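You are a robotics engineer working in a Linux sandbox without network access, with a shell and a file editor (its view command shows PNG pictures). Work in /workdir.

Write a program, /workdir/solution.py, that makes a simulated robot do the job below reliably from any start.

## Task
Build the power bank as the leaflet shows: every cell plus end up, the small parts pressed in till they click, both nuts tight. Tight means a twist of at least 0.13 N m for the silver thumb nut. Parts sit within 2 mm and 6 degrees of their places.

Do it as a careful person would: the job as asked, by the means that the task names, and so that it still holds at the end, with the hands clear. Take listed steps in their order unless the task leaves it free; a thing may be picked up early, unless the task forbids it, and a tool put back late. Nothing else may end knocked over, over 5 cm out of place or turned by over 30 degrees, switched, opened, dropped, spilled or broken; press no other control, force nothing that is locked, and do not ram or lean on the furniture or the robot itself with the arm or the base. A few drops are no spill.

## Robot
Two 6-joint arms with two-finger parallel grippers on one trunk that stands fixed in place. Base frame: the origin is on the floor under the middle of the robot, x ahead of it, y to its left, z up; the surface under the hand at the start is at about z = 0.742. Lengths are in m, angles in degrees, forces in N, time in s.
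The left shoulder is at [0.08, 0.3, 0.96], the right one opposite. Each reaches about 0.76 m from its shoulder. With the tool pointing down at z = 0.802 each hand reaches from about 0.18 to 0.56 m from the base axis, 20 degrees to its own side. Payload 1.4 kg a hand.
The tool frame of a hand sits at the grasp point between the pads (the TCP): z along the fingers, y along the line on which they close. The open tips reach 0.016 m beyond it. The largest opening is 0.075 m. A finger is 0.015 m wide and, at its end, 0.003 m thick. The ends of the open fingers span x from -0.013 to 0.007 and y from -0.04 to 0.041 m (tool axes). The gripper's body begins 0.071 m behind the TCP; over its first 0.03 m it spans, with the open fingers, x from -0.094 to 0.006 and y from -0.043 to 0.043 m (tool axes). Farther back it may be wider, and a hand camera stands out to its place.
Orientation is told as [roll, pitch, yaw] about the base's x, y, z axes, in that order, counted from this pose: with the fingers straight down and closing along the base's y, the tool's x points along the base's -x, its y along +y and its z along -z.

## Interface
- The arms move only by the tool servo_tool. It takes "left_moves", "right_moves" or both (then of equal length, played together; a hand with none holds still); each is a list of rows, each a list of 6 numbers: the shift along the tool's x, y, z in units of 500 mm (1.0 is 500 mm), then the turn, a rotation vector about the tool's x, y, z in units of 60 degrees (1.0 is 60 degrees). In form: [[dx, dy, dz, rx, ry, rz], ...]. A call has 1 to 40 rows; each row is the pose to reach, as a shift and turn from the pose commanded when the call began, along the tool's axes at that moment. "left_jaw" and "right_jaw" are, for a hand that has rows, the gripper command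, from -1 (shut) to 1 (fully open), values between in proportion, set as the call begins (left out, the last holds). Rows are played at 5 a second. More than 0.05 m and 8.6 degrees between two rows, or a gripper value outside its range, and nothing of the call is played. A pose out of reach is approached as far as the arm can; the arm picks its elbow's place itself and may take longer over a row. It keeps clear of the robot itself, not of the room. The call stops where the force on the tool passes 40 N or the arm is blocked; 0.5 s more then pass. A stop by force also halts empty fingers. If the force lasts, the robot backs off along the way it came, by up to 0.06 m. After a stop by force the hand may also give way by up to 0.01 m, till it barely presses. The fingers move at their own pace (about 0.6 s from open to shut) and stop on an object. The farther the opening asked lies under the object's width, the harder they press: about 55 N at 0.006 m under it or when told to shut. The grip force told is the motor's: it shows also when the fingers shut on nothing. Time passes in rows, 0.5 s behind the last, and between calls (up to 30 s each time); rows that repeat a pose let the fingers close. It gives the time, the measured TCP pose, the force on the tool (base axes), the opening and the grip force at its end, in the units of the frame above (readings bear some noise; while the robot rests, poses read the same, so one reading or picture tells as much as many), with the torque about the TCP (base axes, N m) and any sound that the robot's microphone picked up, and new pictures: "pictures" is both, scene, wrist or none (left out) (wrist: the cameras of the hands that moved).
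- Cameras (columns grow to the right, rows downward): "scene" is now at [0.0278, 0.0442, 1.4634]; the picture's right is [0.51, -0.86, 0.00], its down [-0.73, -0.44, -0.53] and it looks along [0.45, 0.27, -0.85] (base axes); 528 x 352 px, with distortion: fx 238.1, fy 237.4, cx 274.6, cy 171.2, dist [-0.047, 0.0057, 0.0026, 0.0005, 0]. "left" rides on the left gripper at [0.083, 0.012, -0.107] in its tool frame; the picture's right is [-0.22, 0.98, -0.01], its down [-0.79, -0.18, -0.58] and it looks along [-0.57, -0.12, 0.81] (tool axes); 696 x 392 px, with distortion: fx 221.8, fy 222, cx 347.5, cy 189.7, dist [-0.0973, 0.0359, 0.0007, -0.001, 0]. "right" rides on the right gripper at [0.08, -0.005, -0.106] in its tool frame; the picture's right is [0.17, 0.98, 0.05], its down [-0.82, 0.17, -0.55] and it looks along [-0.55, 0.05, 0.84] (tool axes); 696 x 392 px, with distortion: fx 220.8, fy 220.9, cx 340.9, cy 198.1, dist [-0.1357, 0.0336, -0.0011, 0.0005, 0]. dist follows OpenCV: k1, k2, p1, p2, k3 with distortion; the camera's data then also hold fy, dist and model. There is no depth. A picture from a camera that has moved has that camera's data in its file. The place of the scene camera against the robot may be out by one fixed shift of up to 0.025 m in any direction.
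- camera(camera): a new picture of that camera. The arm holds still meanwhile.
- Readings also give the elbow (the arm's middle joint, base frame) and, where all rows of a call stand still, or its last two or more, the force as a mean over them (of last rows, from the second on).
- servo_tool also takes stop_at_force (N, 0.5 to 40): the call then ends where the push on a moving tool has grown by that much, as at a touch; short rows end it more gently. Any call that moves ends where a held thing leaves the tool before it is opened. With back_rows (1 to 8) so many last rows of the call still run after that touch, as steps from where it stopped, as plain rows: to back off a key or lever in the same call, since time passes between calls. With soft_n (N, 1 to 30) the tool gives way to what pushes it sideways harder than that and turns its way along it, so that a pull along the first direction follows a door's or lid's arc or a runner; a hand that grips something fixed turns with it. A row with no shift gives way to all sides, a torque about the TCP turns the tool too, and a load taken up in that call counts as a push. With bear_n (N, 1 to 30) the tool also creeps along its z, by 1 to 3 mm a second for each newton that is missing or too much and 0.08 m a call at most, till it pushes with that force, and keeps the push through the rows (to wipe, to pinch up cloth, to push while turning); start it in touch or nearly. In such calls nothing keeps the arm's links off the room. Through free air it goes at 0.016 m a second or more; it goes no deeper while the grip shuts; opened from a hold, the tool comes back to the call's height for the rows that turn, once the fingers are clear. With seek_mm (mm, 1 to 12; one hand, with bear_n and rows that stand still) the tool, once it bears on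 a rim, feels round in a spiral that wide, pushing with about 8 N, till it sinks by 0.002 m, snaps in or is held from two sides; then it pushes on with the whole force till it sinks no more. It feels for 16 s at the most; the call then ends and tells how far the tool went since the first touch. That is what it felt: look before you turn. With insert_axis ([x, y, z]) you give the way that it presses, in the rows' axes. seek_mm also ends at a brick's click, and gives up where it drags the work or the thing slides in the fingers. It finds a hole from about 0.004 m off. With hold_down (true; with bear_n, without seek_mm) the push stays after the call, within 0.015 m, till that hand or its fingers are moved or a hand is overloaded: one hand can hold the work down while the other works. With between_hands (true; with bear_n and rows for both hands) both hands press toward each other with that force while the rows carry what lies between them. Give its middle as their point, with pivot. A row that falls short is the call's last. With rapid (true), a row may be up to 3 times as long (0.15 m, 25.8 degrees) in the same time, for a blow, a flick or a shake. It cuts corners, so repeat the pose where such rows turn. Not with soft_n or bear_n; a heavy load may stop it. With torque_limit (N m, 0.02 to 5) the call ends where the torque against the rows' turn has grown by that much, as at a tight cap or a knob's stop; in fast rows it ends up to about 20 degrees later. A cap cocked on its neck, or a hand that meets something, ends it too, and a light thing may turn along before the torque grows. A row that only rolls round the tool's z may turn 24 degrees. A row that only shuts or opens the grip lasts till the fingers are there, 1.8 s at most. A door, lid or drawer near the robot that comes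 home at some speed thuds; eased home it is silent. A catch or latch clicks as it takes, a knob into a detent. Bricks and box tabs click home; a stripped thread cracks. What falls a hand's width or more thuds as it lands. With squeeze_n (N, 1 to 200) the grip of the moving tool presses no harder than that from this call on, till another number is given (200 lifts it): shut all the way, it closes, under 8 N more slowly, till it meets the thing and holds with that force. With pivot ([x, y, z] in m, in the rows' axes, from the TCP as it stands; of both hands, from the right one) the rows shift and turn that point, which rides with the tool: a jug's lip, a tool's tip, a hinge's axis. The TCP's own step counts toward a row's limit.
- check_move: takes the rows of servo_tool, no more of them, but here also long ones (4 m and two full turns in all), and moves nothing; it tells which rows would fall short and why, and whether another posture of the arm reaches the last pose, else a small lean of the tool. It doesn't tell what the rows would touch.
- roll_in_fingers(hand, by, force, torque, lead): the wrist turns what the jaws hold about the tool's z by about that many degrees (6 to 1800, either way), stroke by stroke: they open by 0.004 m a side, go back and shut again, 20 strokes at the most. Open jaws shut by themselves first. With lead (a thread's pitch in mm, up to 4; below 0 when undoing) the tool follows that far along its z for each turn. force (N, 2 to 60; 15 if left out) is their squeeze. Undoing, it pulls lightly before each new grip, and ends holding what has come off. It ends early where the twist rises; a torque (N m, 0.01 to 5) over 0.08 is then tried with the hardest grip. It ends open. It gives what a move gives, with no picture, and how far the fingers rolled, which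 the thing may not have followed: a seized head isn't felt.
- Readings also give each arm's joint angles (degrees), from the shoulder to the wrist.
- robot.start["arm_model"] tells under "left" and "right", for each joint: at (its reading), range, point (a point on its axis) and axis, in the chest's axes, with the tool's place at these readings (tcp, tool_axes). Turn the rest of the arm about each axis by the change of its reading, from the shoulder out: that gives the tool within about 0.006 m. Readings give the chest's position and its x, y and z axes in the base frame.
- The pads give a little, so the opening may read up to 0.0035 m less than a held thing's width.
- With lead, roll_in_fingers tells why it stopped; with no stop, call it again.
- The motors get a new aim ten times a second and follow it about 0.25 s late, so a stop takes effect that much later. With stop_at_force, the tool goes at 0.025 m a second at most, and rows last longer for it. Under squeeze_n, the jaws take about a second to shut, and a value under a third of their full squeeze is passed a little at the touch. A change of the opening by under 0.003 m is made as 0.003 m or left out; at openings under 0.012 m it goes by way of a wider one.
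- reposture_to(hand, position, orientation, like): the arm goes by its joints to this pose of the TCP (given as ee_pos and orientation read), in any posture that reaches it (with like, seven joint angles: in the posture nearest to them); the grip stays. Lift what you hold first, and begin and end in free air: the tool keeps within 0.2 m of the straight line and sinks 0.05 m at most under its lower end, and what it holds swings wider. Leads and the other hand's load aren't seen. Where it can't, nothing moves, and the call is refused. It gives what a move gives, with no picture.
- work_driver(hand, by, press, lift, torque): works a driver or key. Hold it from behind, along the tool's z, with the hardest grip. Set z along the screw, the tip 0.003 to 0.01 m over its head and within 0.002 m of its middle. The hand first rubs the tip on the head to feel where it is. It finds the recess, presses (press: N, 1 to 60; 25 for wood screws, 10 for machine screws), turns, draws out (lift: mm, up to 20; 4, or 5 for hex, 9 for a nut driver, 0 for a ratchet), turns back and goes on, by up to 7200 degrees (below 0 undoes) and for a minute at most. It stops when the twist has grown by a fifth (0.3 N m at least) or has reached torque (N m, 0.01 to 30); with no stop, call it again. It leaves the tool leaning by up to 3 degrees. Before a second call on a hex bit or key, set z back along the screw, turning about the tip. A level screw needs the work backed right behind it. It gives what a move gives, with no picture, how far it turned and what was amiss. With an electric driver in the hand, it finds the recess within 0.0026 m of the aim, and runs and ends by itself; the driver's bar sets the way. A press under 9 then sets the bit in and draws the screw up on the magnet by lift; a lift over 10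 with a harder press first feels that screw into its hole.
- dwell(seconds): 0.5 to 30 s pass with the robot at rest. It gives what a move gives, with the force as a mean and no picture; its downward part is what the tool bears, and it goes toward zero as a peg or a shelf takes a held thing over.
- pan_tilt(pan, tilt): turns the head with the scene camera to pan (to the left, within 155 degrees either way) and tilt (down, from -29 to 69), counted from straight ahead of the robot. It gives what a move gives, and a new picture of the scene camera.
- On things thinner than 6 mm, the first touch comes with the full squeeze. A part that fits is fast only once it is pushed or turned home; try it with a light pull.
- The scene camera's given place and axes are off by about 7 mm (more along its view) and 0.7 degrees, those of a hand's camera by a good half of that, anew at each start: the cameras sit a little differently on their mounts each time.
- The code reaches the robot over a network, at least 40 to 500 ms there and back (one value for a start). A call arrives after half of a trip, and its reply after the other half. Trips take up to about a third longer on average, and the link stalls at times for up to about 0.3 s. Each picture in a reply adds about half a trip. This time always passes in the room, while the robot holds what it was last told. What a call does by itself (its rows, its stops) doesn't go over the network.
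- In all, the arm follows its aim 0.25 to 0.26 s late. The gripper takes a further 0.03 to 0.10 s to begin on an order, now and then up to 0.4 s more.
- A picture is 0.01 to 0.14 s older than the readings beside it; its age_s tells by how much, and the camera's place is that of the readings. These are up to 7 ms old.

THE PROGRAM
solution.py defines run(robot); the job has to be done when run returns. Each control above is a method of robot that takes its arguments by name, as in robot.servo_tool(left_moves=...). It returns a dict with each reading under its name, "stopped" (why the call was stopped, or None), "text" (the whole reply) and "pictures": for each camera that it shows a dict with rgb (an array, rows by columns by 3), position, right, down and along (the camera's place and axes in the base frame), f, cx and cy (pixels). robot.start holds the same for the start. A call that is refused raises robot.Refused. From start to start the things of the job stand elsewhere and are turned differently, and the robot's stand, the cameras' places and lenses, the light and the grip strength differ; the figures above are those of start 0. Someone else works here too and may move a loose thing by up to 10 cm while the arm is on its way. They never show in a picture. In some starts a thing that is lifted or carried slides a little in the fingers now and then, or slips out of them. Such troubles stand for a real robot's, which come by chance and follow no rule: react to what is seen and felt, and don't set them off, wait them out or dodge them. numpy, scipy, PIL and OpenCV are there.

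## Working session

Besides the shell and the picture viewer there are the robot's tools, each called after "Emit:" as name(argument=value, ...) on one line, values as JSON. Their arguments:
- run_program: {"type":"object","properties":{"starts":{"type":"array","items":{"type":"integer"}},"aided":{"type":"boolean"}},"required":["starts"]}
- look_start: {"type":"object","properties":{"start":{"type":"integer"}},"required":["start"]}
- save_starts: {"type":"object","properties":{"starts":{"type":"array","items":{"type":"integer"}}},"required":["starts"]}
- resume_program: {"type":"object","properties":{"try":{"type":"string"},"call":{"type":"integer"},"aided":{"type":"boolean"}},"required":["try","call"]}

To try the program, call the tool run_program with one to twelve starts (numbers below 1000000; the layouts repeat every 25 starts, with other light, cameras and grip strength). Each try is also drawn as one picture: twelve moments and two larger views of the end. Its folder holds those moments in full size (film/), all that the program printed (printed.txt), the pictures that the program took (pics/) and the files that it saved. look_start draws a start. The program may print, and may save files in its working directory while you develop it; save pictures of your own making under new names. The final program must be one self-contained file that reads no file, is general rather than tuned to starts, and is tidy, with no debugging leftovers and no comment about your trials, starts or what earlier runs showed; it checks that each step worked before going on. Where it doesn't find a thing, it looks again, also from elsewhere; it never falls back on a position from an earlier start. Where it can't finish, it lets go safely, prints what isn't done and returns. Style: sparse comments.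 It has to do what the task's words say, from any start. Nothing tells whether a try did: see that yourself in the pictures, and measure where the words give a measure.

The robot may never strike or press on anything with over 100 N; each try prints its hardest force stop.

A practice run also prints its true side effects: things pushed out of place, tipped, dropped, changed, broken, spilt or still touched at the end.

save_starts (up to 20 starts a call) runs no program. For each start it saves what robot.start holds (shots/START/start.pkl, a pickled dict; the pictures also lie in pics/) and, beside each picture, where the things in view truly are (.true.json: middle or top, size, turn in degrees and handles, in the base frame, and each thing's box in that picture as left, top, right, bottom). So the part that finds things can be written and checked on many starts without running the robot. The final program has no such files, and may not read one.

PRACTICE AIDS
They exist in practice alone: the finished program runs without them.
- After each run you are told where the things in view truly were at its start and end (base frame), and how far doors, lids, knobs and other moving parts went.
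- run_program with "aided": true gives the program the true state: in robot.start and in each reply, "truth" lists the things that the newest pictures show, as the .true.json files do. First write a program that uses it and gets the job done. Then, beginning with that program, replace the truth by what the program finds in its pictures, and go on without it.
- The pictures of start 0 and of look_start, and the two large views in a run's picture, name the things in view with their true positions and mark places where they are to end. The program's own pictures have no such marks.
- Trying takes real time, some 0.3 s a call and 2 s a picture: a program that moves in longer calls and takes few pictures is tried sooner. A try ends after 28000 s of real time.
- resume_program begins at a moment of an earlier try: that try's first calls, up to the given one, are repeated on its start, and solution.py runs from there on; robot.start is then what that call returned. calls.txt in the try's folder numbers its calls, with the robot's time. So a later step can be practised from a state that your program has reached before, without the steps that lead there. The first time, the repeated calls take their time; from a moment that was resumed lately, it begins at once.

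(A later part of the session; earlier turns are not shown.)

```bash
cd /workdir; wc -l src/*; cat src/70_job.py
```

```text
   172 src/00_geom.py
    34 src/02_calib.py
   301 src/05_shape.py
   152 src/10_view.py
   223 src/20_map.py
   176 src/25_fit.py
   307 src/30_scene.py
   146 src/40_arm.py
   227 src/50_rig.py
   569 src/60_grasp.py
   318 src/70_job.py
  2625 total


# ---------------------------------------------------------------- the job

# A part, what it goes on and where, the height and play of each mouth on its way in, and where it is let go (mm).
Step = collections.namedtuple("Step", "name base at z mouths release")
STEPS = [
    *(Step("pink cell", "holder", at, 4, [(66, 2.2), (18, 0.8)], 11) for at in POCKETS[:4]),
    *(Step("green cell", "holder", at, 4, [(66, 2.2), (18, 0.8)], 11) for at in POCKETS[4:]),
    Step("contact plate", "holder", (0, 0), 69.8, [(30, 1.2)], 1),
    Step("charge board", "contact plate", (0, 0), 4.8, [(1.2, 0.5)], 1),
    Step("lamp chip", "charge board", LAMP_AT, 3, [(1.6, 0.5)], 1),
    Step("port block", "charge board", PORT_AT, 3, [(1.6, 0.5)], 1),
    Step("sleeve", "holder", (0, 0), 16.2, [(84, 3), (58, 2), (6, 0.5)], 0.5),
    Step("top plate", "holder", (0, 0), 86.2, [(13, 0.5)], 1),
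    *(Step("nut", "top plate", at, 6, [(7.5, 0.4)], 4) for at in STUDS),
    Step("button", "top plate", BUTTON_AT, 0, [(6, 0.3)], 1),
    Step("dome", "top plate", LAMP_AT, 0, [(6, 0.4)], 1),
]
SNAPS = "charge board", "lamp chip", "port block", "button", "dome"


class Seat:
    def __init__(self, step, scene):
        self.name, self.base, self.clicked, self.pressed = step.name, scene.named(step.base)[0], False, False
        scale = self.base.shape.scale
        self.T, self.mouths, self.release = shift(*scale * np.array([*step.at, step.z])), scale * np.array(step.mouths), scale * step.release
        self.hover = self.mouths[0, 0] + 8 * MM

    def at(self, height=0.0):
        return self.base.T @ shift(z=height) @ self.T

    def nearest(self, thing):
        """The one of the seat's equal poses that is turned most like the thing."""
        return min(alike(thing.shape, self.at()), key=lambda T: norm(offset(T, thing.T)[3:]))

    def miss(self, thing):
        """How far the thing lies beside and over its seat, and how far it is turned."""
        d = offset(self.nearest(thing), thing.T)
        return norm(d[:2]), d[2], norm(d[3:5 if thing.shape.round else 6])

    def holds(self, thing):
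        beside, over, turned = self.miss(thing)
        return beside < 2 * MM and turned < 5 * DEG and -3 * MM < over < self.mouths[-1, 0] + 2 * MM


class Builder(Handler):
    """Follows the leaflet, and looks after each step at what has come of it."""

    def take_stock(self):
        ahead = 0.52 * unit(np.multiply(self.robot.start["pictures"]["scene"]["along"], [1, 1, 0]))
        for arm in self.arms:
            arm.rest = arm.beside(ahead)
            arm.play([arm.aim_for(arm.rest)], gap=0.02)
        centre = self.work_centre(ahead)
        for aside in 0, 0.12, -0.12:
            with contextlib.suppress(Trouble):
                scene = Scene(self.survey(centre + [0, aside, 0], Arm.picture))
                mosaic = Mosaic(scene.views, *scene.AREA)
                scene.find_holder(mosaic)
                self.scene = scene
                break
        else:
            raise Trouble("the cell holder is not to be seen")
        found = scene.find_parts(mosaic) + scene.find_parts(mosaic, any_lie=True)
        scene.map_table(mosaic)
        scene.boards.append(fence(self.arms[0].base, scene.holder.middle))
        for arm in self.arms:
            arm.rest = arm.beside(scene.holder.middle, 52)
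        self.unsure = [thing for thing in found if thing.shape.name in PARTS
                       and (thing.shape.name == "nut" or not thing.upright or thing.rating < (0.4 if thing.radius < 0.025 else 0.3)
                            or "cell" in thing.shape.name and polarity(thing, scene.views, scene.things) < 0.3)]
        scene.views = []

    def views_of(self, points, count, skip=(), eyes=(), **options):
        views = []
        for k in range(count):
            nearest = sorted(self.arms, key=lambda arm: norm(arm.base - points.mean(0)) + 0.15 * (arm.view in views[k - 1:]))
            arm = next((arm for arm in nearest if self.watch(arm, points, [*eyes, *(view.eye for view in views)], skip=skip, **options)), None)
            views += [self.look(arm)] if arm else []
        return views

    def review(self, thing):
        """Looks closely at a thing from several sides, to see that it is there and how it lies."""
        views = self.views_of(thing.corners + 2 * MM * UP, 3, [thing], slopes=(35, 65))
        self.unsure.remove(thing)
        if views:
            found = self.scene.identify(self.scene.refine(thing, views), views)
            thing.T, thing.rating = found.T, found.rating
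            trace("review", thing, thing.middle / MM, round(thing.T[2, 2]), round(thing.rating, 2))
            if thing.rating < (0.27 - 0.007 * self.setbacks) * thing.shape.plainness:
                self.scene.mistaken.append(thing)
                self.lose(thing, "was not what it seemed")
            thing.reviewed = thing.rating > (0.37 - 0.03 * self.setbacks) * thing.shape.plainness and self.setbacks > 0
        if "cell" in thing.shape.name:
            self.find_plus_end(thing, views)

    def find_plus_end(self, cell, views):
        length, across = 65 * cell.shape.scale, [cell.middle + np.cross(cell.T[:3, 2], UP)] * 2
        for z in length + 2 * MM, -2 * MM:
            if abs(polarity(cell, views, self.scene.things)) < 0.5 and abs(cell.T[2, 2]) < 0.9:
                views = views + self.views_of(apply(cell.T, 5 * MM * compass(6) + z * UP), 1, eyes=across, slopes=(25, 45))
        trace("polarity", round(polarity(cell, views, self.scene.things), 2))
        if polarity(cell, views, self.scene.things) < -0.3 * cell.upright:
            cell.T = cell.T @ pose(rot(0, np.pi), length * UP)

    def seek(self):
        """Looks for the missing parts, first about the place where one was last seen, then all over the table."""
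        scene = self.scene
        if self.last_seen is not None:
            spot = np.array([*self.last_seen[:2], scene.level + 0.02])
            views = self.views_of(spot + np.r_[0.11 * compass(10), 0.05 * compass(6)], 4, slopes=(55, 80), near=0.22)
            area, self.last_seen = (spot[:2] - 0.2, spot[:2] + 0.2), None
        else:
            for arm in sorted(self.arms, key=lambda arm: -arm.tool[2, 3]):
                self.park(arm)
            views, area = self.survey(scene.holder.middle + RANDOM.uniform(-0.1, 0.1, 3), self.look), scene.AREA
            self.setbacks += 1
        if views:
            mosaic = Mosaic(views, *area)
            self.unsure += [thing for thing in scene.loose() if scene.seems_gone(thing, views)]
            self.unsure += scene.find_parts(mosaic, least=0.4) + scene.find_parts(mosaic, True, 0.25 - 0.012 * self.setbacks)
            scene.note_clutter(scene.clutter.data)

    def fetch(self, seat):
        """Picks up a part for the seat, or else does what is needed to get at one."""
        task, things, holder = (seat.at(), seat.release, seat.hover), self.scene.loose(seat.name), self.scene.holder
        things = [t for t in things if (abs(apply(inv(holder.T), t.middle)) < holder.shape.bounds()[1] + 0.015).all()] or things
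        plans = [self.choose_grasp(thing, *task) if thing.upright else Plan(np.inf, thing, None, None, None) for thing in things]
        for plan in sorted(plans, key=lambda plan: plan.cost):
            thing = plan.thing
            trace("plan", thing, thing.middle / MM, plan.arm and plan.arm.side, round(plan.cost, 1), plan.arm and round(np.arccos(-plan.grasp.T[2, 2]) / DEG))
            if plan.cost > 9:
                stopover = self.choose_stopover(thing, task) if thing.upright else self.choose_turn(thing)
                if stopover.cost < plan.cost + 3:
                    return self.shunt(stopover)
            if plan.arm:
                seat.T = inv(seat.base.T) @ plan.goal
                return self.pick(plan)
        self.setbacks += 1
        return self.make_way(thing)

    def make_way(self, thing):
        """Shifts a thing that no hand can pinch, or a loose part that keeps the hands from it."""
        (cost, *coaxing), plan, things = self.choose_coax(thing), None, self.scene.things
        for other in sorted(set(self.scene.loose()) - {thing}, key=lambda other: other.shape.distance(other.T, thing.middle))[:3]:
            things.remove(other)
            freed = self.choose_coax(thing, min(self.choose_grasp(thing, thing.T, MM, MM).cost / 2, cost - 4))[0] + 4.1
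            things.append(other)
            if freed < cost:
                way = self.choose_stopover(other, avoid=thing) if other.upright else self.choose_turn(other)
                cost, plan = (freed, way) if way.arm else (cost, plan)
        trace("make way", round(cost, 1))
        if plan:
            return self.shunt(plan)
        if cost == np.inf:
            self.unsure.append(thing)
            raise Trouble(f"no hand can take the {thing}")
        return self.coax(thing, *coaxing)

    def shunt(self, plan):
        trace("shunt", plan.thing, plan.arm.side, round(plan.cost, 1), plan.goal[:3, 3] / MM, round(plan.goal[2, 2], 2))
        turned = not plan.thing.upright
        self.pick(plan)
        self.set_down(plan.arm, plan.goal)
        if turned:
            self.unsure.append(plan.thing)

    def sight(self, arm, seat, anew=False):
        """Finds the held part and its seat, with the other hand's camera brought to where it sees both."""
        held, eyes = arm.held, [self.look(a).eye for a in (arm, arm.partner)[:1 + anew]]
        edges = held.shape.balls()[::len(held.shape.balls()) // 24, :3]
        points = np.r_[apply(held.T, edges), apply(seat.at(seat.mouths[-1, 0]), edges[::2])]
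        self.watch(arm.partner, points, eyes, (15, 40) if seat.base.shape.name == "top plate" else (25, 60), skip=[held])
        self.gauge(arm, seat.base)

    def drive(self, arm, seat, mouth, depth):
        """Takes a part that has entered the mouth on to the depth, and tells whether it got there."""
        thing = arm.held
        if seat.miss(thing)[1] > depth + 0.5 * MM:
            self.slide(arm, seat, depth - MM)
        if depth > seat.release:
            return seat.miss(thing)[1] < (mouth + depth) / 2
        if seat.name in SNAPS and not thing.shape.round and not arm.clicked:
            self.push(arm, thing.middle, gap=0, squeeze_n=50)
        elif seat.miss(thing)[1] > depth + 1.5 * MM and not arm.clicked:
            self.push(arm, thing.middle, (5, 10), gap=0, squeeze_n=50)
        seat.clicked = seat.name in SNAPS and arm.clicked
        if seat.clicked:
            return True
        self.sight(arm, seat, anew=mouth < 2.5 * MM)
        beside, over, turned = seat.miss(thing)
        trace("   driven", round(beside / MM, 1), round(over / MM, 1), round(turned / DEG, 1))
        if mouth < 2.5 * MM:
            return beside + turned * thing.radius < 1.5 * MM and over < mouth + MM
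        return beside < 3.5 * MM and over < max(depth + 3 * MM, mouth - 8 * MM) and over < mouth - 1.5 * MM

    def pass_mouth(self, arm, seat, mouth, play, depth):
        """Tries again and again, with the other hand's camera at new places, and tells whether the part went in."""
        for attempt in range(8):
            self.sight(arm, seat, anew=attempt in (2, 4, 6))
            if not self.can_hold(arm, seat.at(seat.release), -2.5 * MM):
                break
            within = seat.miss(arm.held)[1] < mouth - 3 * MM
            if (within or self.enter(arm, seat, mouth, play, attempt)) and self.drive(arm, seat, mouth, depth):
                return True
            self.slide(arm, seat, max(mouth, seat.miss(arm.held)[1]) + 5 * MM)
        return False

    def insert(self, arm, seat):
        """Takes the held part into its seat, and tells whether it went in."""
        self.look(arm)
        if not self.can_hold(arm, seat.at(seat.release), -2.5 * MM):
            return False
        beside, _, turned = seat.miss(arm.held)
        if beside > 4 * MM or turned > 5 * DEG:
            self.travel(arm, arm.joints(seat.at(seat.hover) @ inv(arm.grip)))
        arm.heard, self.focus = "", seat.base
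        depths = [*seat.mouths[1:, 0] + 6 * MM, seat.release]
        return all(self.pass_mouth(arm, seat, *mouth, depth) for mouth, depth in zip(seat.mouths, depths))

    def inspect(self, thing, seat):
        """Finds the part in or on its seat, with both cameras, and from other sides if that leaves doubt."""
        views, before, start = [self.look(arm) for arm in self.arms], seat.base.T, thing.T
        fit([seat.base.doubt(0.7, 0.1, 0.01, 0.7)], views, self.scene.things)
        self.scene.move_stack(seat.base, before)
        others = [other for other in self.scene.things if other is not thing]
        for more in 0, 2:
            views, trials = views + self.views_of(thing.corners + 2 * MM * UP, more, [thing]), []
            for T, doubt, trust in (seat.nearest(thing), (0.7, 1.5, 1, 1), 1), (start, (0.7, 1.5, 1, 1), 0.95), (start, (2, 2, 8, 3), 0.8):
                trials.append(Thing(thing.shape, T).doubt(*doubt))
                trials[-1].rating = search(trials[-1], views, others, colour_weight=0.6) * trust
            best = max(trials, key=merit)
            fit([best], views, others, (2, 1.5))
            thing.T, thing.rating = best.T, best.rating
            trace("  inspect", thing, offset(seat.nearest(thing), thing.T) / np.repeat([MM, DEG], 3), [round(100 * t.rating) for t in trials], round(thing.rating, 2), 0)
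            if thing.rating > 0.35 or seat.clicked:
                return
        if thing.rating < 0.24:
            self.lose(thing, "is not to be seen in its place")

    def finish(self, thing, seat):
        """Drives a part that lies in its seat home, and tells whether it is fast there."""
        over, self.focus = seat.miss(thing)[1], seat.base
        if seat.name == "nut":
            self.screw(thing, seat, np.clip(over, 0, 5 * MM))
            return True
        if seat.clicked if seat.name in SNAPS else over < 1.5 * MM:
            return True
        if (seat.name in SNAPS or thing.shape.round) and not seat.pressed:
            seat.pressed = True
            seat.clicked = self.press(thing, UP * (3 * MM if seat.name == "charge board" else thing.shape.bounds()[1, 2]))
            self.inspect(thing, seat)
        else:
            self.setbacks += 1
            self.fetch(seat)
        return False

    def advance(self, seat):
        """Does the next thing that the step needs, and returns the part once it is home."""
        arm, self.focus = next((arm for arm in self.arms if arm.held), None), None
        seated = next(filter(seat.holds, self.scene.loose(seat.name)), None)
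        if arm:
            thing, seat.pressed = arm.held, False
            if thing.shape.name == seat.name and self.insert(arm, seat):
                self.look(arm)
                self.let_go(arm)
                self.inspect(thing, seat)
                return seat.clicked and thing
            self.setbacks += 1
            self.set_aside(arm)
        elif self.unsure:
            self.review(self.unsure[0])
        elif self.last_seen is not None or not self.scene.loose(seat.name):
            self.seek()
        elif seated:
            return self.finish(seated, seat) and seated
        else:
            self.fetch(seat)
        return None

    def carry_out(self, step):
        seat, self.setbacks, reason = Seat(step, self.scene), 0, f"the {step.name} does not go home"
        for _ in range(40):
            try:
                thing = self.advance(seat)
            except (Trouble, ValueError, self.robot.Refused) as trouble:
                trace("TROUBLE", trouble, __import__("traceback").format_exc() if isinstance(trouble, ValueError) else "")
                thing, reason, self.setbacks = None, str(trouble), self.setbacks + 1
            if thing:
                thing.T = seat.nearest(thing)
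                self.scene.stack.append(thing)
                return
            if self.setbacks > 9:
                break
        raise Trouble(reason)

    def withdraw(self):
        for arm in sorted(self.arms, key=lambda arm: not arm.held) * 2 if self.scene else []:
            with contextlib.suppress(Trouble, self.robot.Refused):
                if arm.held:
                    self.set_aside(arm)
                if norm(arm.q - arm.rest) > 10 * DEG:
                    self.park(arm)


def run(robot):
    builder, steps = Builder(robot), list(STEPS)
    try:
        builder.take_stock()
        while steps:
            builder.carry_out(steps[0])
            steps.pop(0)
        print("The power bank is built.")
    except (Trouble, robot.Refused) as trouble:
        print(f"Stopped: {trouble}. Not done: {', '.join(step.name for step in steps)}.")
    finally:
        builder.withdraw()
```

```bash
cd /workdir; sed -n 1,330p src/60_grasp.py
```

```text
# ---------------------------------------------------------------- choosing grasps

# Place (x, y), direction and width of each pinch, the heights of the fingertips and of the part there, and a cost.
PINCHES = {
    **dict.fromkeys(("pink cell", "green cell"), [(0, 0, 0, 18, z, z + 10, (55 - z) / 25) for z in (55, 42, 28, 3)]),
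    "contact plate": [(x, 0, 0, 44, z, 4, abs(x) / 25 + (z == 0)) for x in (0, -20, 20, -38, 38, -46, 46) for z in (-2.5, 0)],
    "charge board": [(x, 0, 0, 36, 0.3, 2.6, abs(x) / 25) for x in (0, -16, 16)],
    "lamp chip": [(0, 0, turn, 18, 2, 5, 0) for turn in (0, 90)],
    "port block": [(0, 0, 0, 30, 6, 15, 0), (0, 0, 90, 16, 6, 15, 0)],
    "sleeve": [(x, 0, 0, 54, 52, 70, abs(x) / 25) for x in (0, -20, 20, -40, 40, -50, 50)],
    "top plate": [(x, 0, 0, 54, 0.5, 6, abs(x) / 25) for x in (0, -20, 20, -40, 40, -50, 50)],
    "nut": [(0, 0, 0, 20, 4.5, 13, 0)],
    "button": [(0, 0, 0, 12.3, 8.5, 14, 0)],
    "dome": [(0, 0, 0, 25.8, 8, 13.2, 0)],
}
SYMMETRY = {"lamp chip": 4, "port block": 2, "sleeve": 2}
PAD = MM * np.array([(x, 0, z) for x in np.arange(-9, 6.6, 0.5) for z in np.arange(-5, 14.1, 0.5) if z + abs(x) < 20])
Grasp = collections.namedtuple("Grasp", "T approach width opening cost")
Plan = collections.namedtuple("Plan", "cost thing arm grasp goal")


def grasps(thing):
    """The poses of a hand that pinches the thing as it lies, in the thing's frame."""
    return grasps_from(thing.shape, (0, 0, 1) if thing.upright else tuple(thing.T[2, :3].round(2)))


@functools.lru_cache(4)
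def grasps_from(shape, up):
    found, scale, upright = [], shape.scale, up == (0, 0, 1)
    tall = shape.box[1, 2]
    for x, y, turn, width, tip, top, cost in PINCHES[shape.name] + [(0, 0, None, tall + 0.5, 0, tall, 3)]:
        axes = np.array([UP, -UP]) if turn is None else rot(2, np.arange(turn, 360, 15 if shape.round else 180) * DEG)[:, :, 1]
        axes = axes[abs(axes @ up) < 0.14 + 0.1 * (not shape.round)]
        if not len(axes) or upright and top < tall - 6:
            continue
        ahead = unit(np.cross(axes, up))
        frames = pose(np.stack([ahead, axes, np.cross(ahead, axes)], -1), scale * np.array([x, y, (tip + top) / 2]))
        depth = (top - tip) / 2 if upright else np.clip(-((shape.edges[:, :3] - frames[0, :3, 3] / scale) @ up).min() - 1.5, 1, 4.5)
        for lean, twist in itertools.product(range(-45, 71, 5), (0, 12, -12, 24, -24, 35, -35) if upright and shape.box[1, :2].max() > 14 else (0,)):
            pad = PAD @ tool_axes(0, lean * DEG).T
            z = -depth * scale - pad[:, 2].min()
            touching = pad[(pad[:, 2] + z > -(tip + top) / 2 * scale) & (pad[:, 2] + z < depth * scale)]
            T = pose(tool_axes(0, lean * DEG), (-touching[:, 0].mean(), 0, z))
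            opening = width * scale / np.cos(twist * DEG) + 16 * MM * abs(np.tan(twist * DEG)) + 14 * MM
            found += [Grasp(*poses, width * scale, min(opening, 0.075), cost + (lean / 50) ** 2 + abs(twist) / 8)
                      for poses in frames[:, None] @ spin(2, [0, twist * DEG]) @ T if opening < 0.084]
    return found


def alike(shape, T):
    """All poses in which the shape looks the same."""
    count = 24 if shape.round else SYMMETRY.get(shape.name, 1)
    return (T[..., None, :, :] @ spin(2, np.arange(count) * 2 * np.pi / count)).reshape(-1, 4, 4)


def levelled(shape, R):
    """The nearest way for the shape to lie flat."""
    ways = np.r_[[unit(R[2] * [1, 1, 0])] if shape.round else compass(4), [UP, -UP]]
    return Rotation.align_vectors(UP, R @ ways[np.argmax(ways @ R[2])])[0].as_matrix() @ R


def placings(shape, places, lie):
    return places[:, None] @ spin(2, np.arange(24) * 15 * DEG) @ resting(shape, lie, 0)


def ends(shape):
    return shape.bounds() * [not shape.round, 0, 0]


def aside(shape, T, goal):
    return (apply(T, ends(shape)) - apply(goal, ends(shape)))[:, :2].ravel()


class Handler(Rig):
    """Picks parts up and steers them to their places."""

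    STRADDLE, PITCH, TIGHT = 0.036, 0.75 * MM, 0.22
    setbacks = 0

    def strain(self, arm, tools, lift, thing, slant=0.25):
        """A cost that grows as the tool poses, also when lifted, near the arm's limits; endless where the hand has no room."""
        outer = np.r_[apply(arm.calibration.mount, corners((-0.023, -0.023, -0.03), (0.023, 0.023, 0))),
                      corners(*PALM[1]), [(-0.044, 0, -0.2), (0.02, 0, -0.12)]]
        costs = np.full(tools.shape[:-2], np.inf)
        fine = (abs(tools[..., 2, 1]) < slant) & ((tools[..., 2, :3] @ outer.T).min(-1) + tools[..., 2, 3] > self.scene.level)
        room = np.minimum(*(arm.room(arm.joints(shift(z=z) @ tools[fine])) for z in (0, lift)))
        fine[fine] = room > 0
        costs[fine] = np.where(self.scene.inside(apply(tools[fine], outer), thing).any(-1), np.inf,
                               3 * np.exp(-room[room > 0] / (7 * DEG)) + 0.6 * abs(tools[fine][:, 2, 1]) / slant ** 2)
        return costs

    def choose_grasp(self, thing, goal, release, hover):
        """The cheapest plan to take the thing to the goal, over which the hand works between two heights."""
        shape, rooms, options = thing.shape, {}, []
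        candidates, goals = grasps(thing), alike(shape, goal)
        poses, approaches = np.reshape([grasp[:2] for grasp in candidates], (-1, 2, 4, 4)).swapaxes(0, 1)

        def crowding(arm, T, gap):
            key = arm, round(gap, 3), T.round(3).tobytes()
            if key not in rooms:
                rooms[key] = self.clearance(arm, arm.joints(T), arm.hand(gap, (None, None)), [thing])
            return 1.5 * np.exp(-rooms[key] / (4 * MM)) if rooms[key] > -MM else np.inf

        for arm in self.arms:
            picking = self.strain(arm, thing.T @ approaches, (20 if "cell" in shape.name else 5) * MM, thing)
            picking += [grasp.cost for grasp in candidates] + RANDOM.uniform(0, min(self.setbacks, 3), len(poses))
            costs = picking + 1.5 * self.strain(arm, shift(z=release) @ goals[:, None] @ poses, hover - release, thing)
            options += [Plan(costs[i, k], thing, arm, candidates[k], goals[i]) for i, k in np.argwhere(costs < 16)]
        best = Plan(np.inf, thing, None, None, None)
        for cost, _, arm, grasp, T in sorted(options, key=lambda plan: plan.cost):
            if cost > best.cost:
                break
            cost += crowding(arm, thing.T @ grasp.approach, grasp.opening)
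            if cost < best.cost:
                cost += crowding(arm, shift(z=release) @ T @ grasp.T, grasp.width + 0.005)
                turned = moved(shift(z=3 * MM) @ thing.T @ grasp.approach @ inv(grasp.T), shape.balls())
                if cost < best.cost and (np.allclose(grasp.T, grasp.approach) or self.scene.clearance(turned, [thing]) > 0):
                    best = Plan(cost, thing, arm, grasp, T)
        return best

    def ease(self, thing, spots, candidates, costs):
        """For each spot, the least cost of holding the thing there in one of the grasps, whose other costs are given by arm."""
        total = np.full(spots.shape[:-2], np.inf)
        for arm in self.arms:
            level = [self.strain(arm, spots[::-(len(spots) // 5 + 1)] @ grasp.T, 0, thing).min() if cost < 16 else np.inf
                     for grasp, cost in zip(candidates, costs[arm])]
            for k in np.argsort(costs[arm] + level)[:min(12, np.isfinite(level).sum())]:
                total = np.minimum(total, costs[arm][k] + self.strain(arm, spots @ candidates[k].T, 5 * MM, thing))
        return total

    def choose_stopover(self, thing, task=None, lie=np.eye(3), avoid=None):
        """A plan that sets the thing down where a new grasp can go on with the task; its cost covers both."""
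        shape, start, candidates, places = thing.shape, thing.T, grasps(thing), self.scene.free_spots(thing)
        spots, rests = (placings(shape, places, R) for R in (lie, levelled(shape, lie)))
        best = Plan(np.inf, thing, None, None, None)
        if not candidates or not len(spots):
            return best
        _, approaches, _, _, own = (np.array(column) for column in zip(*candidates))
        remoteness = sum(norm(spots[..., :2, 3] - arm.base[:2]) for arm in self.arms)
        costs = self.ease(thing, spots, candidates, {arm: own + self.strain(arm, start @ approaches, 5 * MM, thing) for arm in self.arms})
        costs += 3 * remoteness + RANDOM.uniform(0, 0.5, costs.shape)
        if avoid:
            costs[norm(spots[..., :3, 3] - avoid.middle) < 0.15] = np.inf
        if task:
            (goal, release, hover), rested = task, Thing(shape, rests[0, 0])
            turns = len(alike(shape, start)) if rested.upright else 1
            candidates = grasps(rested)[::24 if turns == 24 else 1]
            poses, _, _, _, own = (np.array(column) for column in zip(*candidates))
            tools = shift(z=release) @ alike(shape, goal)[:, None] @ poses
            going = self.ease(thing, rests, candidates, {arm: own + self.strain(arm, tools, hover - release, thing).min(0) for arm in self.arms})
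            costs += np.min([np.roll(going, k, 1) for k in range(0, 24, 24 // turns)], axis=0, initial=30)
        for tried in range(25):
            k = np.unravel_index(costs.argmin(), costs.shape)
            if costs[k] == np.inf or (tried > 5 and (best.cost < 30 or best.arm is None)):
                break
            costs += 3 * np.exp(-norm(spots[..., :3, 3] - spots[k][:3, 3]) / 0.05 - norm(spots[..., :3, 0] - spots[k][:3, 0]) * (not shape.round))
            plan = self.choose_grasp(thing, spots[k], MM, 8 * MM)
            thing.T = rests[k]
            onward = min(self.choose_grasp(thing, *task).cost, 30 + 20 * remoteness[k]) if task and plan.arm else 3 * remoteness[k]
            thing.T = start
            best = min(best, plan._replace(cost=plan.cost + onward), key=lambda plan: plan.cost)
        return best

    def choose_turn(self, thing):
        """A plan that sets the thing down nearer to upright, or else as it lies at a better place for that."""
        def lies(tilt):
            return [rot(axis, sign * tilt * DEG) for axis in (0, 1) for sign in (1, -1)][:1 if shape.round or not tilt else 4]

        def task(tilt):
            few = places[[abs(norm((places[:, :3, 3] - arm.base)[:, :2]) - reach).argmin() for arm in self.arms for reach in (0.22, 0.42)]]
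            return np.array([placings(shape, few, lie)[:, ::2] for lie in lies(tilt)]), MM, 8 * MM

        shape, places = thing.shape, self.scene.free_spots(thing)
        tilts, onward = (0,) if "cell" in shape.name else (0, 10, 18), None
        if thing.T[2, 2] < -0.5:
            tilts, onward = ((90, 100), task(10)) if len(shape.lies) > 2 else ((60, 70, 80), None)
        for tilt in tilts:
            plan = min((self.choose_stopover(thing, onward, lie) for lie in lies(tilt)), key=lambda plan: plan.cost)
            if plan.arm:
                return plan
        return self.choose_stopover(thing, task(tilts[-1]), levelled(shape, thing.T[:3, :3]))

    def remoteness(self, point):
        return min(norm((point - arm.base)[:2]) for arm in self.arms)

    def settle(self, arm, goal, miss, tries=6):
        """Steers the joints to the goal till the miss, in shares of what is allowed, is small enough."""
        aim, T = arm.aim_for(goal), arm.tool_at(goal)
        way = arm.trail(arm.line(T))
        self.make_room(arm, [goal])
        for k in range(tries):
            self.follow(arm, way + arm.shiver(aim))
            self.look(arm)
            arm.bias += 0.15 * np.clip(aim - arm.reading - arm.bias, -0.3 * DEG, 0.3 * DEG)
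            trace("   miss", (arm.tool - T)[:3, 3] / MM, round(miss(), 1), round(arm.view.support))
            if miss() < 1 + 0.2 * k:
                break
            aim, way = aim + arm.towards(T) / min(1.2 + 0.4 * k, 2), []

    def confirm(self, arm, thing, near=False):
        """Makes sure that the thing still lies where it was seen; from near, the hand's shadow leaves less to judge by."""
        views, before = [self.look(arm)], thing.T
        others = [other for other in self.scene.things if other is not thing]
        fit([thing.doubt(1.5 if near else 3, 0.5, 0.5, 3)], views, others)
        rating = likeness(thing, views, others)(thing.T[None], 0)[0]
        for flat, turn, gain, least in [(5, 6, 1.15, 0.15), (15, 15, 1.4, 0.3)][:0 if near else 1 if thing.reviewed else 2]:
            if rating < 0.4:
                rival = Thing(thing.shape, before).doubt(flat, 0.5, 0.5, turn)
                better = search(rival, views, others, 400)
                if better > max(gain * rating, least):
                    fit([rival.doubt(2, 0.5, 0.5, 3)], views, others)
                    thing.T, rating = rival.T, better
        trace("  seen", (thing.T - before)[:3, 3] / MM, round(rating, 2), round(thing.agreement, 2), round(arm.view.support))
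        if rating < 0.15 * thing.shape.plainness and not near and not thing.reviewed:
            self.lose(thing, "is no longer where it was")
        if norm(thing.T[:3, 3] - before[:3, 3]) > (4 if near else 7) * MM:
            self.unsure.append(thing)
            raise Trouble(f"the {thing} has moved")
        thing.reviewed = False

    def pick(self, plan):
        _, thing, arm, grasp, _ = plan
        above = self.rise(arm, arm.joints(thing.T @ grasp.approach), arm.hand(grasp.opening), [thing])
        self.travel(arm, above[min(3, len(above) - 1)], grasp.opening)
        self.focus = thing
        self.confirm(arm, thing)
        T = thing.T @ grasp.approach
        allowed = MM * np.array([1.5, 1.5, 1.5 if T[2, 3] > self.scene.level + 0.05 and thing.radius > 0.03 else 0.6])
        self.settle(arm, arm.joints(T), lambda: (abs(arm.tool - T)[:3, 3] / allowed).max())
        self.confirm(arm, thing, near=True)
        self.focus = None
        self.follow(arm, [arm.aim] * 9, gap=0, squeeze_n=6)
        self.follow(arm, [arm.aim] * 2, gap=0, squeeze_n=30)
        trace("  gap", arm.gap / MM, round(grasp.width / MM, 1))
        if not -4 * MM < arm.gap - grasp.width < 2 * MM:
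            self.follow(arm, [arm.aim] * 4, gap=max(grasp.opening, arm.gap + 8 * MM))
            self.back_off(arm, thing)
            self.lose(thing, "was not caught well")
        # The shutting fingers centre the part and turn it into line.
        grip = inv(self.look(arm).tool) @ thing.T
        pinch = grip @ grasp.T
        grip = shift(y=-pinch[1, 3]) @ about(pinch[:3, 3], cv2.Rodrigues(np.cross(pinch[:3, 1], [0, 1, 0]))[0]) @ grip
        arm.held, arm.grip, arm.sure_grip, arm.width = thing, grip, grip, arm.gap
        self.gauge(arm, slips=[(0.5, 0.5)])
        arm.sure_grip = arm.grip

    def gauge(self, arm, base=None, slips=((1.5, 2), (4, 8))):
        """Finds the held part, and with both cameras the base that it goes on, in new pictures."""
        views, held, things, trials = [self.look(a) for a in (arm, arm.partner)[:2 if base else 1]], arm.held, self.scene.things, []
        if base:
            before = base.T
            fit([base.doubt(0.7, 0.1, 0.01, 0.7)], views, things, loose_views=True)
            self.scene.move_stack(base, before)
        for slide, swing in slips:
            lever = adjoint(inv(arm.grip)) * np.r_[MM * np.array([slide, 0.6, slide]), DEG * np.array([0.7, swing, 0.7])]
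            held.T, held.cov = arm.view.tool @ arm.sure_grip, lever @ lever.T
            rating = search(held, views, things, colour_weight=0.6)
            trials.append((0.89 * rating - 0.03 if trials else rating, held.T, held.cov, bool(trials)))
            if rating > 0.6:
                break
        held.rating, held.T, held.cov, slid = max(trials, key=lambda trial: trial[0])
        fit([held], views, things, (2, 1.5))
        trace("   gauge", offset(arm.sure_grip, inv(arm.view.tool) @ held.T) / np.repeat([MM, DEG], 3), [round(100 * t[0]) for t in trials], round(held.agreement, 2), base and (offset(before, base.T)[[0, 1, 5]] / [MM, MM, DEG], round(float(base.agreement), 2), [len(outline(v, held, things)[0]) for v in views], round(norm(views[1].eye - held.middle), 2)))
        arm.residual = inv(arm.calibration.stand @ forward(arm.base, arm.q)) @ arm.view.tool
        arm.grip = inv(arm.tool) @ held.T
        if slid and held.rating > 0.3 or base and likeness(held, views[1:], things, 0.6)(held.T[None], 0)[0] > 0.35:
            arm.sure_grip = arm.grip

    def trim(self, arm, miss, tolerance):
        """Steers by the wrist alone, which moves finest, till the miss is within the tolerance."""
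        for k in range(5):
            now = miss(arm.q)
            trace("    trim", now / MM, round(arm.view.support))
            if abs(now).max() < tolerance * (1 + 0.15 * k):
                break
            J = np.array([(miss(arm.q + step) - now) * 1000 for step in np.diag(WRIST_ONLY) / 1000]).T
            step = np.linalg.solve(J.T @ J + 1e-4 * np.eye(6), -J.T @ now) * (0.7 if k else 0.95)
            self.follow(arm, arm.shiver(arm.aim + np.clip(step, -1.5 * DEG, 1.5 * DEG), WRIST_ONLY))
            self.look(arm)

    def line_up(self, arm, goal, tolerance, hover=3.5 * MM):
        """Brings the held part to where the shoulder alone can lower it into the pose; returns the aim for that."""
        held = arm.held

        def landing(q):
            return arm.swung(q, (goal - arm.tool_at(q) @ arm.grip)[2, 3])

        def miss(q):
            return aside(held.shape, arm.tool_at(landing(q)) @ arm.grip, goal)

        self.settle(arm, arm.swung(arm.joints(goal @ inv(arm.grip)), hover),
                    lambda: max(abs(miss(arm.q)).max(), abs(held.T[2, 3] - goal[2, 3] - hover)) / (2.5 * MM))
        self.trim(arm, miss, tolerance)
        return arm.aim + landing(arm.q) - arm.q

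    def lower(self, arm, touch, height):
        """Lowers the shoulder past the aim for a touch, against its friction, till the tool has sunk by the height."""
        down, level = arm.swung(arm.q, -MM) - arm.q, arm.tool[2, 3] - height
        for lead in DEG * np.array([0.9, 1.25, 1.6]):
            self.follow(arm, np.linspace(arm.aim, touch + 4 * down + lead * SHOULDER_ONLY, 7))
            if arm.tool[2, 3] < level + 0.7 * MM:
                break

    def enter(self, arm, seat, entry, play, attempt):
        """Lines the held part up over its seat, whose mouth is at the height entry, and tells whether it went in."""
        held, goal = arm.held, seat.at(entry)

        def inside():
            self.look(arm)
            depth = goal[2, 3] - apply(held.T, ends(held.shape))[:, 2].max()
            trace("   depth", offset(seat.at(entry), held.T) / np.repeat([MM, DEG], 3), arm.force, knack)
            beside = abs(aside(held.shape, held.T, goal)).max()
            if entry < 2.5 * MM:
                return depth > -MM and beside < play + 0.5 * MM
            return depth > 2 * MM and beside < play + (3 if peg else 1.5) * MM

        peg = held.shape.round and held.radius < 0.025
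        knack = ("seek", "hook", "stir")[attempt % 3] if peg else "stir"
        if knack == "hook" and self.hook(arm, goal):
            return inside()
        touch = self.line_up(arm, goal, max(0.6 * play, 0.5 * MM))
        self.lower(arm, touch, (held.T - goal)[2, 3])
        if inside():
            return True
        if knack == "seek":
            if not arm.play([arm.aim] * 3, bear_n=6, seek_mm=3, insert_axis=(-arm.tool[2, :3]).tolist()):
                arm.let_up(self.robot.dwell(seconds=0.5))
        elif entry > 2.5 * MM:
```

```bash
cd /workdir; sed -n 331,570p src/60_grasp.py
```

```text
            sinking = np.arange(-2, 9 if attempt else 4.5, 0.16)[:, None] * (arm.swung(arm.q, -MM) - arm.q)
            self.follow(arm, arm.stir(touch, 2.2 + 0.08 * attempt, len(sinking)) + sinking)
        return inside()

    def hook(self, arm, goal):
        """Slides a tilted peg along till its low edge catches in the hole, and rights it; tells whether there was room."""
        def tools(ahead, tilt, height):
            return shift(*MM * (ahead * way + height * UP)) @ about(goal[:3, 3], cv2.Rodrigues(np.cross(UP, way) * tilt * DEG)[0]) @ goal @ inv(arm.grip)

        k = np.arange(49)
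        stages = np.c_[np.interp(k, [3, 17, 33, 43], [-1.5, 10, 10, 0]), np.interp(k, [17, 35], [14, 0]), np.interp(k, [0, 1, 26, 43], [0.5, 0, 0, -4])]
        for way in np.outer([1, -1], unit(np.cross(arm.tool[:3, 1], UP))):
            path, start = arm.joints(np.array([tools(*stage) for stage in stages])), tools(*stages[0]) @ arm.grip
            if arm.room(path).min() > 3 * DEG and self.can_hold(arm, start):
                touch = self.line_up(arm, start, 0.7 * MM)
                self.lower(arm, touch, (arm.held.T - start)[2, 3])
                self.follow(arm, arm.stir(touch, 1.3, 48) + path[1:] - path[0] + arm.yielding(arm.q, goal[:3, 3], -3 * UP))
                return True
        return False

    def slide(self, arm, seat, height):
        """Moves the held part straight up or down, with a trembling wrist."""
        way = arm.trail(arm.line(shift(z=height - seat.miss(arm.held)[1]) @ arm.tool, 1.2 * MM))
        self.follow(arm, [aim + (-1) ** k * 1.5 * arm.STICTION * WRIST_ONLY for k, aim in enumerate(way)] + way[-1:])
        self.look(arm)

    def can_hold(self, arm, goal, room=0.0):
        q = arm.joints(goal @ inv(arm.grip))
        return arm.room(q) > -2 * DEG and self.clearance(arm, q, arm.hand(load=(None, None))) > room

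    def set_aside(self, arm):
        """Sets the held thing down on a free spot nearby, upright if the grip allows it."""
        thing = arm.held
        for lie in np.eye(3), (arm.tool @ arm.grip)[:3, :3]:
            spots = placings(thing.shape, self.scene.free_spots(thing), lie).reshape(-1, 4, 4)
            costs = self.strain(arm, spots @ inv(arm.grip), 0.01, thing) + 4 * norm(spots[:, :3, 3] - thing.middle) - 200 * spots[:, 2, 3]
            for k in np.argsort(costs)[:min(300, np.isfinite(costs).sum())]:
                if self.can_hold(arm, shift(z=4 * MM) @ spots[k]):
                    return self.set_down(arm, spots[k])
        raise Trouble(f"there is no room to set the {thing} down")

    def set_down(self, arm, goal):
        self.travel(arm, arm.joints(shift(z=8 * MM) @ goal @ inv(arm.grip)))
        self.follow(arm, arm.shiver(arm.aim_for(arm.joints(shift(z=8 * MM) @ goal @ inv(arm.grip)))))
        self.gauge(arm)
        self.follow(arm, arm.trail(arm.line(shift(z=goal[2, 3] - arm.held.T[2, 3] - 2 * MM) @ arm.tool, 1.5 * MM)))
        self.gauge(arm)
        thing = arm.held
        ground = goal[2, 3] - thing.shape.reach(-goal[2, :3])
        thing.T = shift(*thing.middle[:2]) @ spin(2, heading(thing.T @ inv(goal))) @ resting(thing.shape, levelled(thing.shape, goal[:3, :3]), ground)
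        self.let_go(arm)

    def let_go(self, arm):
        thing, width = arm.held, arm.gap
        gaps = [min(width + extra, 0.075) for extra in (0.014, 0.01, 0.006)]
        gap = next((g for g in gaps if self.clearance(arm, arm.q, arm.hand(g, (None, None))) > MM), gaps[-1])
        arm.held = None
        self.follow(arm, [arm.aim] * 4, gap=gap)
        self.back_off(arm, thing)

    def back_off(self, arm, thing):
        self.follow(arm, arm.trail(self.rise(arm, arm.q, arm.hand(), [thing])[1:4]))

    def choose_touch(self, thing, spots, force, roll=0, ways=np.zeros((1, 3)), depth=0.4 * MM):
        """The cost, the arm and the tool poses with which the shut fingers, reaching below the spots by the depth, push them along the ways."""
        grid = np.array(list(itertools.product(range(0, 360, 10), range(-20, 71, 5), range(-roll, roll + 1, 22))))
        grid = grid + bool(roll) * RANDOM.uniform(-1, 1, grid.shape) * [5, 2.5, 11]
        R = tool_axes(grid[:, 0] * DEG, grid[:, 1] * DEG) @ rot(2, grid[:, 2] * DEG)
        tips = np.concatenate([np.linspace(hull[:4], hull[4:], 6) for hull in hand_hulls(0)[[3, 4, 9, 10]]]).reshape(-1, 3) @ np.swapaxes(R, 1, 2)
        level = tips[..., 2:].min(1, keepdims=True) + depth
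        weights = np.swapaxes(np.exp(tips @ ways.T / MM) * (tips[..., 2:] < level), 1, 2)
        tools = pose(R[:, None], spots - weights @ tips / weights.sum(2, keepdims=True) * [1, 1, 0] - level * UP)
        costs = np.array([self.strain(arm, tools, 0.01, thing, 1).max(1) + 2 * norm(arm.tool[:3, 3] - spots[0]) for arm in self.arms])
        costs += (grid[:, 1] / 35) ** 2 + abs(grid[:, 2]) / 200
        for i, k in list(zip(*np.unravel_index(np.argsort(costs, None), costs.shape)))[:min(500, np.isfinite(costs).sum())]:
            arm = self.arms[i]
            if all(arm.room(q + arm.yielding(q, spot, -force * UP)) > 0
                   and self.clearance(arm, arm.swung(q, -3 * MM * bool(roll)), arm.hand(0), [thing]) > (1.5 - min(self.setbacks, 3)) * MM
                   for q, spot in zip(arm.joints(tools[k]), spots)):
                return costs[i, k], arm, tools[k]
        return np.inf, None, None

    def touch_down(self, arm, T, height=7 * MM):
        self.travel(arm, arm.swung(arm.joints(T), height + 5 * MM), 0)
        self.look(arm)
        above = arm.tool_at(arm.swung(arm.joints(T), height))
        self.settle(arm, arm.joints(above), lambda: norm((arm.tool - above)[:2, 3]) / (1.2 * MM))
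        touch = arm.aim + arm.swung(arm.q, T[2, 3] - arm.tool[2, 3]) - arm.q + arm.DRAG * SHOULDER_ONLY
        self.follow(arm, np.linspace(arm.aim, touch, 6))

    def press(self, thing, top):
        """Pushes the thing down with shut fingers, and tells whether it clicked."""
        spot = apply(thing.T, top)
        _, arm, tools = self.choose_touch(thing, spot[None], 35)
        if arm is None:
            raise Trouble(f"no hand can press the {thing}")
        self.touch_down(arm, tools[0])
        clicked = self.push(arm, spot)
        self.back_off(arm, thing)
        return clicked

    def pulls(self, thing):
        """Ways to draw a small thing along under a fingertip: a cost, its poses, and the touch."""
        top = (*thing.middle[:2], thing.T[2, 3] + thing.shape.reach(thing.T[2, :3]))
        for way, length in itertools.product(compass(16), np.arange(0.02, 0.13, 0.01)):
            moves = pose(p=np.linspace(0, length, 6)[:, None] * way)
            last = self.remoteness(thing.middle + length * way)
            if last < max(self.remoteness(thing.middle) - 0.015, 0.55):
                bare = sample(self.scene.bare, (thing.middle[:2] + moves[:, :2, 3] - self.scene.AREA[0]) / Mosaic.PITCH) > 0.012
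                cost = 40 * length * (3 - 2 * bare.mean()) + 100 * max(last - 0.65, 0) + 8 * (last > 0.668)
                start = np.interp(self.remoteness(thing.middle), (0.725, 0.742), (-5 * MM, 5 * MM))
                yield cost, moves @ thing.T, dict(spots=top + np.linspace(start, length + 3 * MM, 6)[:, None] * way)

    def swings(self, thing):
        """Ways to turn a long thing by a push at one end, likewise."""
        (x, y, tall), lift = thing.shape.bounds()[1], thing.T[2, 3] - self.scene.level
        for angle, end in itertools.product(DEG * np.array([25, -25, 40, -40, 55, -55, 70, -70]), (1, -1)):
            pivot, side = apply(thing.T, (-end * x * (0.15 if lift > 7 * MM else 0.7), 0, 0)), end * np.sign(angle)
            poses = np.array([about(pivot, R) @ thing.T for R in rot(2, np.linspace(0, angle, 5))])
            spots = apply(np.r_[[thing.T @ shift(y=-side * 9 * MM)], poses], [(end * (x - 10 * MM), -side * y, tall - 2 * MM)])[:, 0]
            ways = side * poses[[0, *range(5)], :3, 1]
            outward = self.remoteness(spots[2]) > self.remoteness(spots[1])
            if outward and tall > 0.02:
                spots[:, 2] = self.scene.level + 0.03
            depth = spots[0, 2] - self.scene.level - 5 * MM
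            yield 3 * abs(angle) + 7 * outward, poses, dict(spots=spots, ways=ways, depth=np.clip(depth, MM, 0.025 if outward else 0.012))

    def choose_coax(self, thing, bound=np.inf):
        """The cheapest way under the bound to shift the thing with a fingertip: its cost, the arm, its tool poses and where the thing ends."""
        small = thing.shape.round or thing.radius < 0.025
        start, skip, options, best = thing.T, [thing, *self.scene.risers[:0 if small else None]], [], (bound, None, None, None)
        for cost, poses, touch in sorted(self.pulls(thing) if small else self.swings(thing), key=lambda way: way[0]):
            rooms = [self.scene.clearance(moved(T, thing.shape.balls()), skip, False) for T in (start, *poses)]
            if min(rooms) > min(rooms[0] - MM, 2 * MM) and len(options) < 40 and cost + 3 < bound:
                thing.T = poses[-1]
                options.append((cost + min(self.choose_grasp(thing, thing.T, MM, MM).cost, 30) / 2, thing.T, touch))
                thing.T = start
        for cost, end, touch in sorted(options, key=lambda option: option[0]):
            if cost + 3 < best[0]:
                touching, arm, tools = self.choose_touch(thing, force=4, roll=110, **touch)
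                best = min(best, (cost + touching, arm, tools, end), key=lambda option: option[0])
        return best

    def coax(self, thing, arm, tools, end):
        """Moves the shut fingers along, resting lightly on the thing or on the ground unless they work high over it."""
        trace("coax", thing, arm.side, offset(thing.T, end) / np.repeat([MM, DEG], 3), arm.joints(tools[0]) / DEG, round(np.arccos(-tools[0, 2, 2]) / DEG), round(self.remoteness(end[:3, 3]), 3))
        small, self.focus = thing.shape.round or thing.radius < 0.025, thing
        self.unsure.append(thing)
        self.touch_down(arm, tools[0], 7 * MM if small else 16 * MM)
        way = arm.joints(np.concatenate([np.linspace(a, b, 4, endpoint=False) for a, b in zip(tools, tools[1:])] + [tools[-1:]]))
        weight = [arm.yielding(q, thing.middle, -(2.5 if small else 1.2 * (thing.shape.name != "sleeve")) * UP) for q in way]
        self.follow(arm, [arm.aim_for(way[0]) + weight[0]] * 2)
        self.follow(arm, np.add(arm.trail(way), weight))
        thing.T = end
        self.follow(arm, arm.trail([arm.swung(arm.q, z * MM) for z in (5, 12, 20, 28)]))

    def push(self, arm, spot, forces=(8, 15, 21, 27, 33), **options):
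        """Pushes down at the spot, harder and harder, and tells whether something clicked."""
        q, arm.heard, extra = arm.q, "", np.zeros(3)
        for force in forces:
            stopped = arm.play(np.linspace(arm.aim, arm.aim_for(q) + arm.yielding(q, spot, extra - force * UP), 6), **options)
            extra += [0.3, 0.3, 0.7] * np.clip(arm.force - force * UP, -4, 4)
            trace("   press", force, arm.force, arm.heard)
            if arm.clicked or stopped:
                break
        self.follow(arm, np.linspace(arm.aim, arm.aim_for(q), 8))
        return arm.clicked

    def choose_stroke(self, nut):
        """The arm, and its grasps on the nut one after another, for the longest clockwise stroke."""
        options = []
        for arm, grasp in itertools.product(self.arms, grasps(nut)[::24]):
            if grasp.T[0, 2] > np.sin(12 * DEG):
                outward = np.arctan2(*apply(inv(nut.T), arm.base)[1::-1]) + np.pi
                poses = spin(2, outward - np.arange(-112, 113, 7) * DEG) @ grasp.T
                good = [arm.room(q) > 3 * DEG and self.clearance(arm, q, arm.hand(0.036), [nut]) > 3 * MM
                        for q in arm.joints(nut.T @ poses)]
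                runs = [list(run) for fine, run in itertools.groupby(range(len(poses)), good.__getitem__) if fine]
                options += [(len(run) - 3 * grasp.T[0, 2], arm, poses[run]) for run in runs if len(run) > 3]
        if not options:
            raise Trouble("no hand can turn the nut")
        return max(options, key=lambda option: option[0])[1:]

    def straddle(self, arm, nut, grasp):
        T = nut.T @ grasp
        if norm(offset(arm.tool, T) / np.repeat([6 * MM, 20 * DEG], 3)) > 1:
            self.travel(arm, arm.swung(arm.joints(T), 0.018), self.STRADDLE)
            self.look(arm)
        self.settle(arm, arm.joints(T), lambda: norm((arm.tool - T)[:3, 3]) / (1.5 * MM))

    def stroke(self, arm, tools, squeeze):
        """Turns with a grip so light that it slips on a snug nut, and swings back open."""
        way = arm.joints(tools)
        slid_off = arm.play([arm.aim] * 7 + arm.trail(way), gap=0, squeeze_n=squeeze)
        back = way[:norm(way - arm.q).argmin() + 1][::-1]
        trace("  stroke", round(arm.gap / MM, 1), (arm.tool - tools[-1])[:3, 3] / MM)
        self.follow(arm, [arm.aim] * 4 + arm.trail([*back, back[-1]]), gap=self.STRADDLE)
        return not slid_off

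    def twist_home(self, arm, nut, grasp):
        """Turns the nut in small steps with a hard grip, and tells whether it came tight."""
        def twist(count):
            for _ in range(count):
                turns.append(arm.joints(about(nut.middle, rot(2, -2.5 * DEG * len(turns))) @ start))
                self.follow(arm, [aim + turns[-1] - turns[0]] * 3)
                yield (arm.torque + np.cross(arm.tool[:3, 3] - nut.middle, arm.force))[2]

        self.straddle(arm, nut, grasp)
        start, aim, turns, twists = arm.tool, arm.aim, [arm.q], [0, 0]
        friction = np.mean(list(twist(4))[1:])
        self.follow(arm, [arm.aim] * 7, gap=0, squeeze_n=50)
        for reading in twist(16):
            twists.append(reading - friction)
            if np.mean(twists[-3:]) > self.TIGHT or twists[-1] > 1.8 * self.TIGHT:
                break
        trace("  twist", round(friction, 2), np.round(np.array(twists) * 100))
        self.follow(arm, [arm.aim_for(arm.q)] * 2)
        self.follow(arm, [arm.aim] * 4, gap=self.STRADDLE)
        return np.mean(twists[-3:]) > 0.9 * self.TIGHT

    def screw(self, nut, seat, height):
        """Spins the nut down from the given height over its seat and tightens it."""
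        nut.T = seat.at()
        arm, poses = self.choose_stroke(nut)
        self.make_room(arm, arm.joints(nut.T @ poses))
        advance, middle = self.PITCH * 7 * (len(poses) - 1) / 360, max(len(poses) // 2 - 4, 0)
        for squeeze in 8, *[15] * 10:
            gripped = False
            for k in range(int(max(height, 0.7 * MM) / advance) + 1):
                nut.T = seat.at(max(height - (k + 1) * advance, 0))
                if not gripped or k % 5 == 0:
                    self.straddle(arm, nut, poses[0])
                gripped = self.stroke(arm, nut.T @ poses, squeeze)
            self.follow(arm, arm.trail(arm.joints(nut.T @ poses[:middle + 1])))
            if self.twist_home(arm, nut, poses[middle]):
                self.back_off(arm, nut)
                return
            height = 0
        raise Trouble("the nut does not come tight")
```

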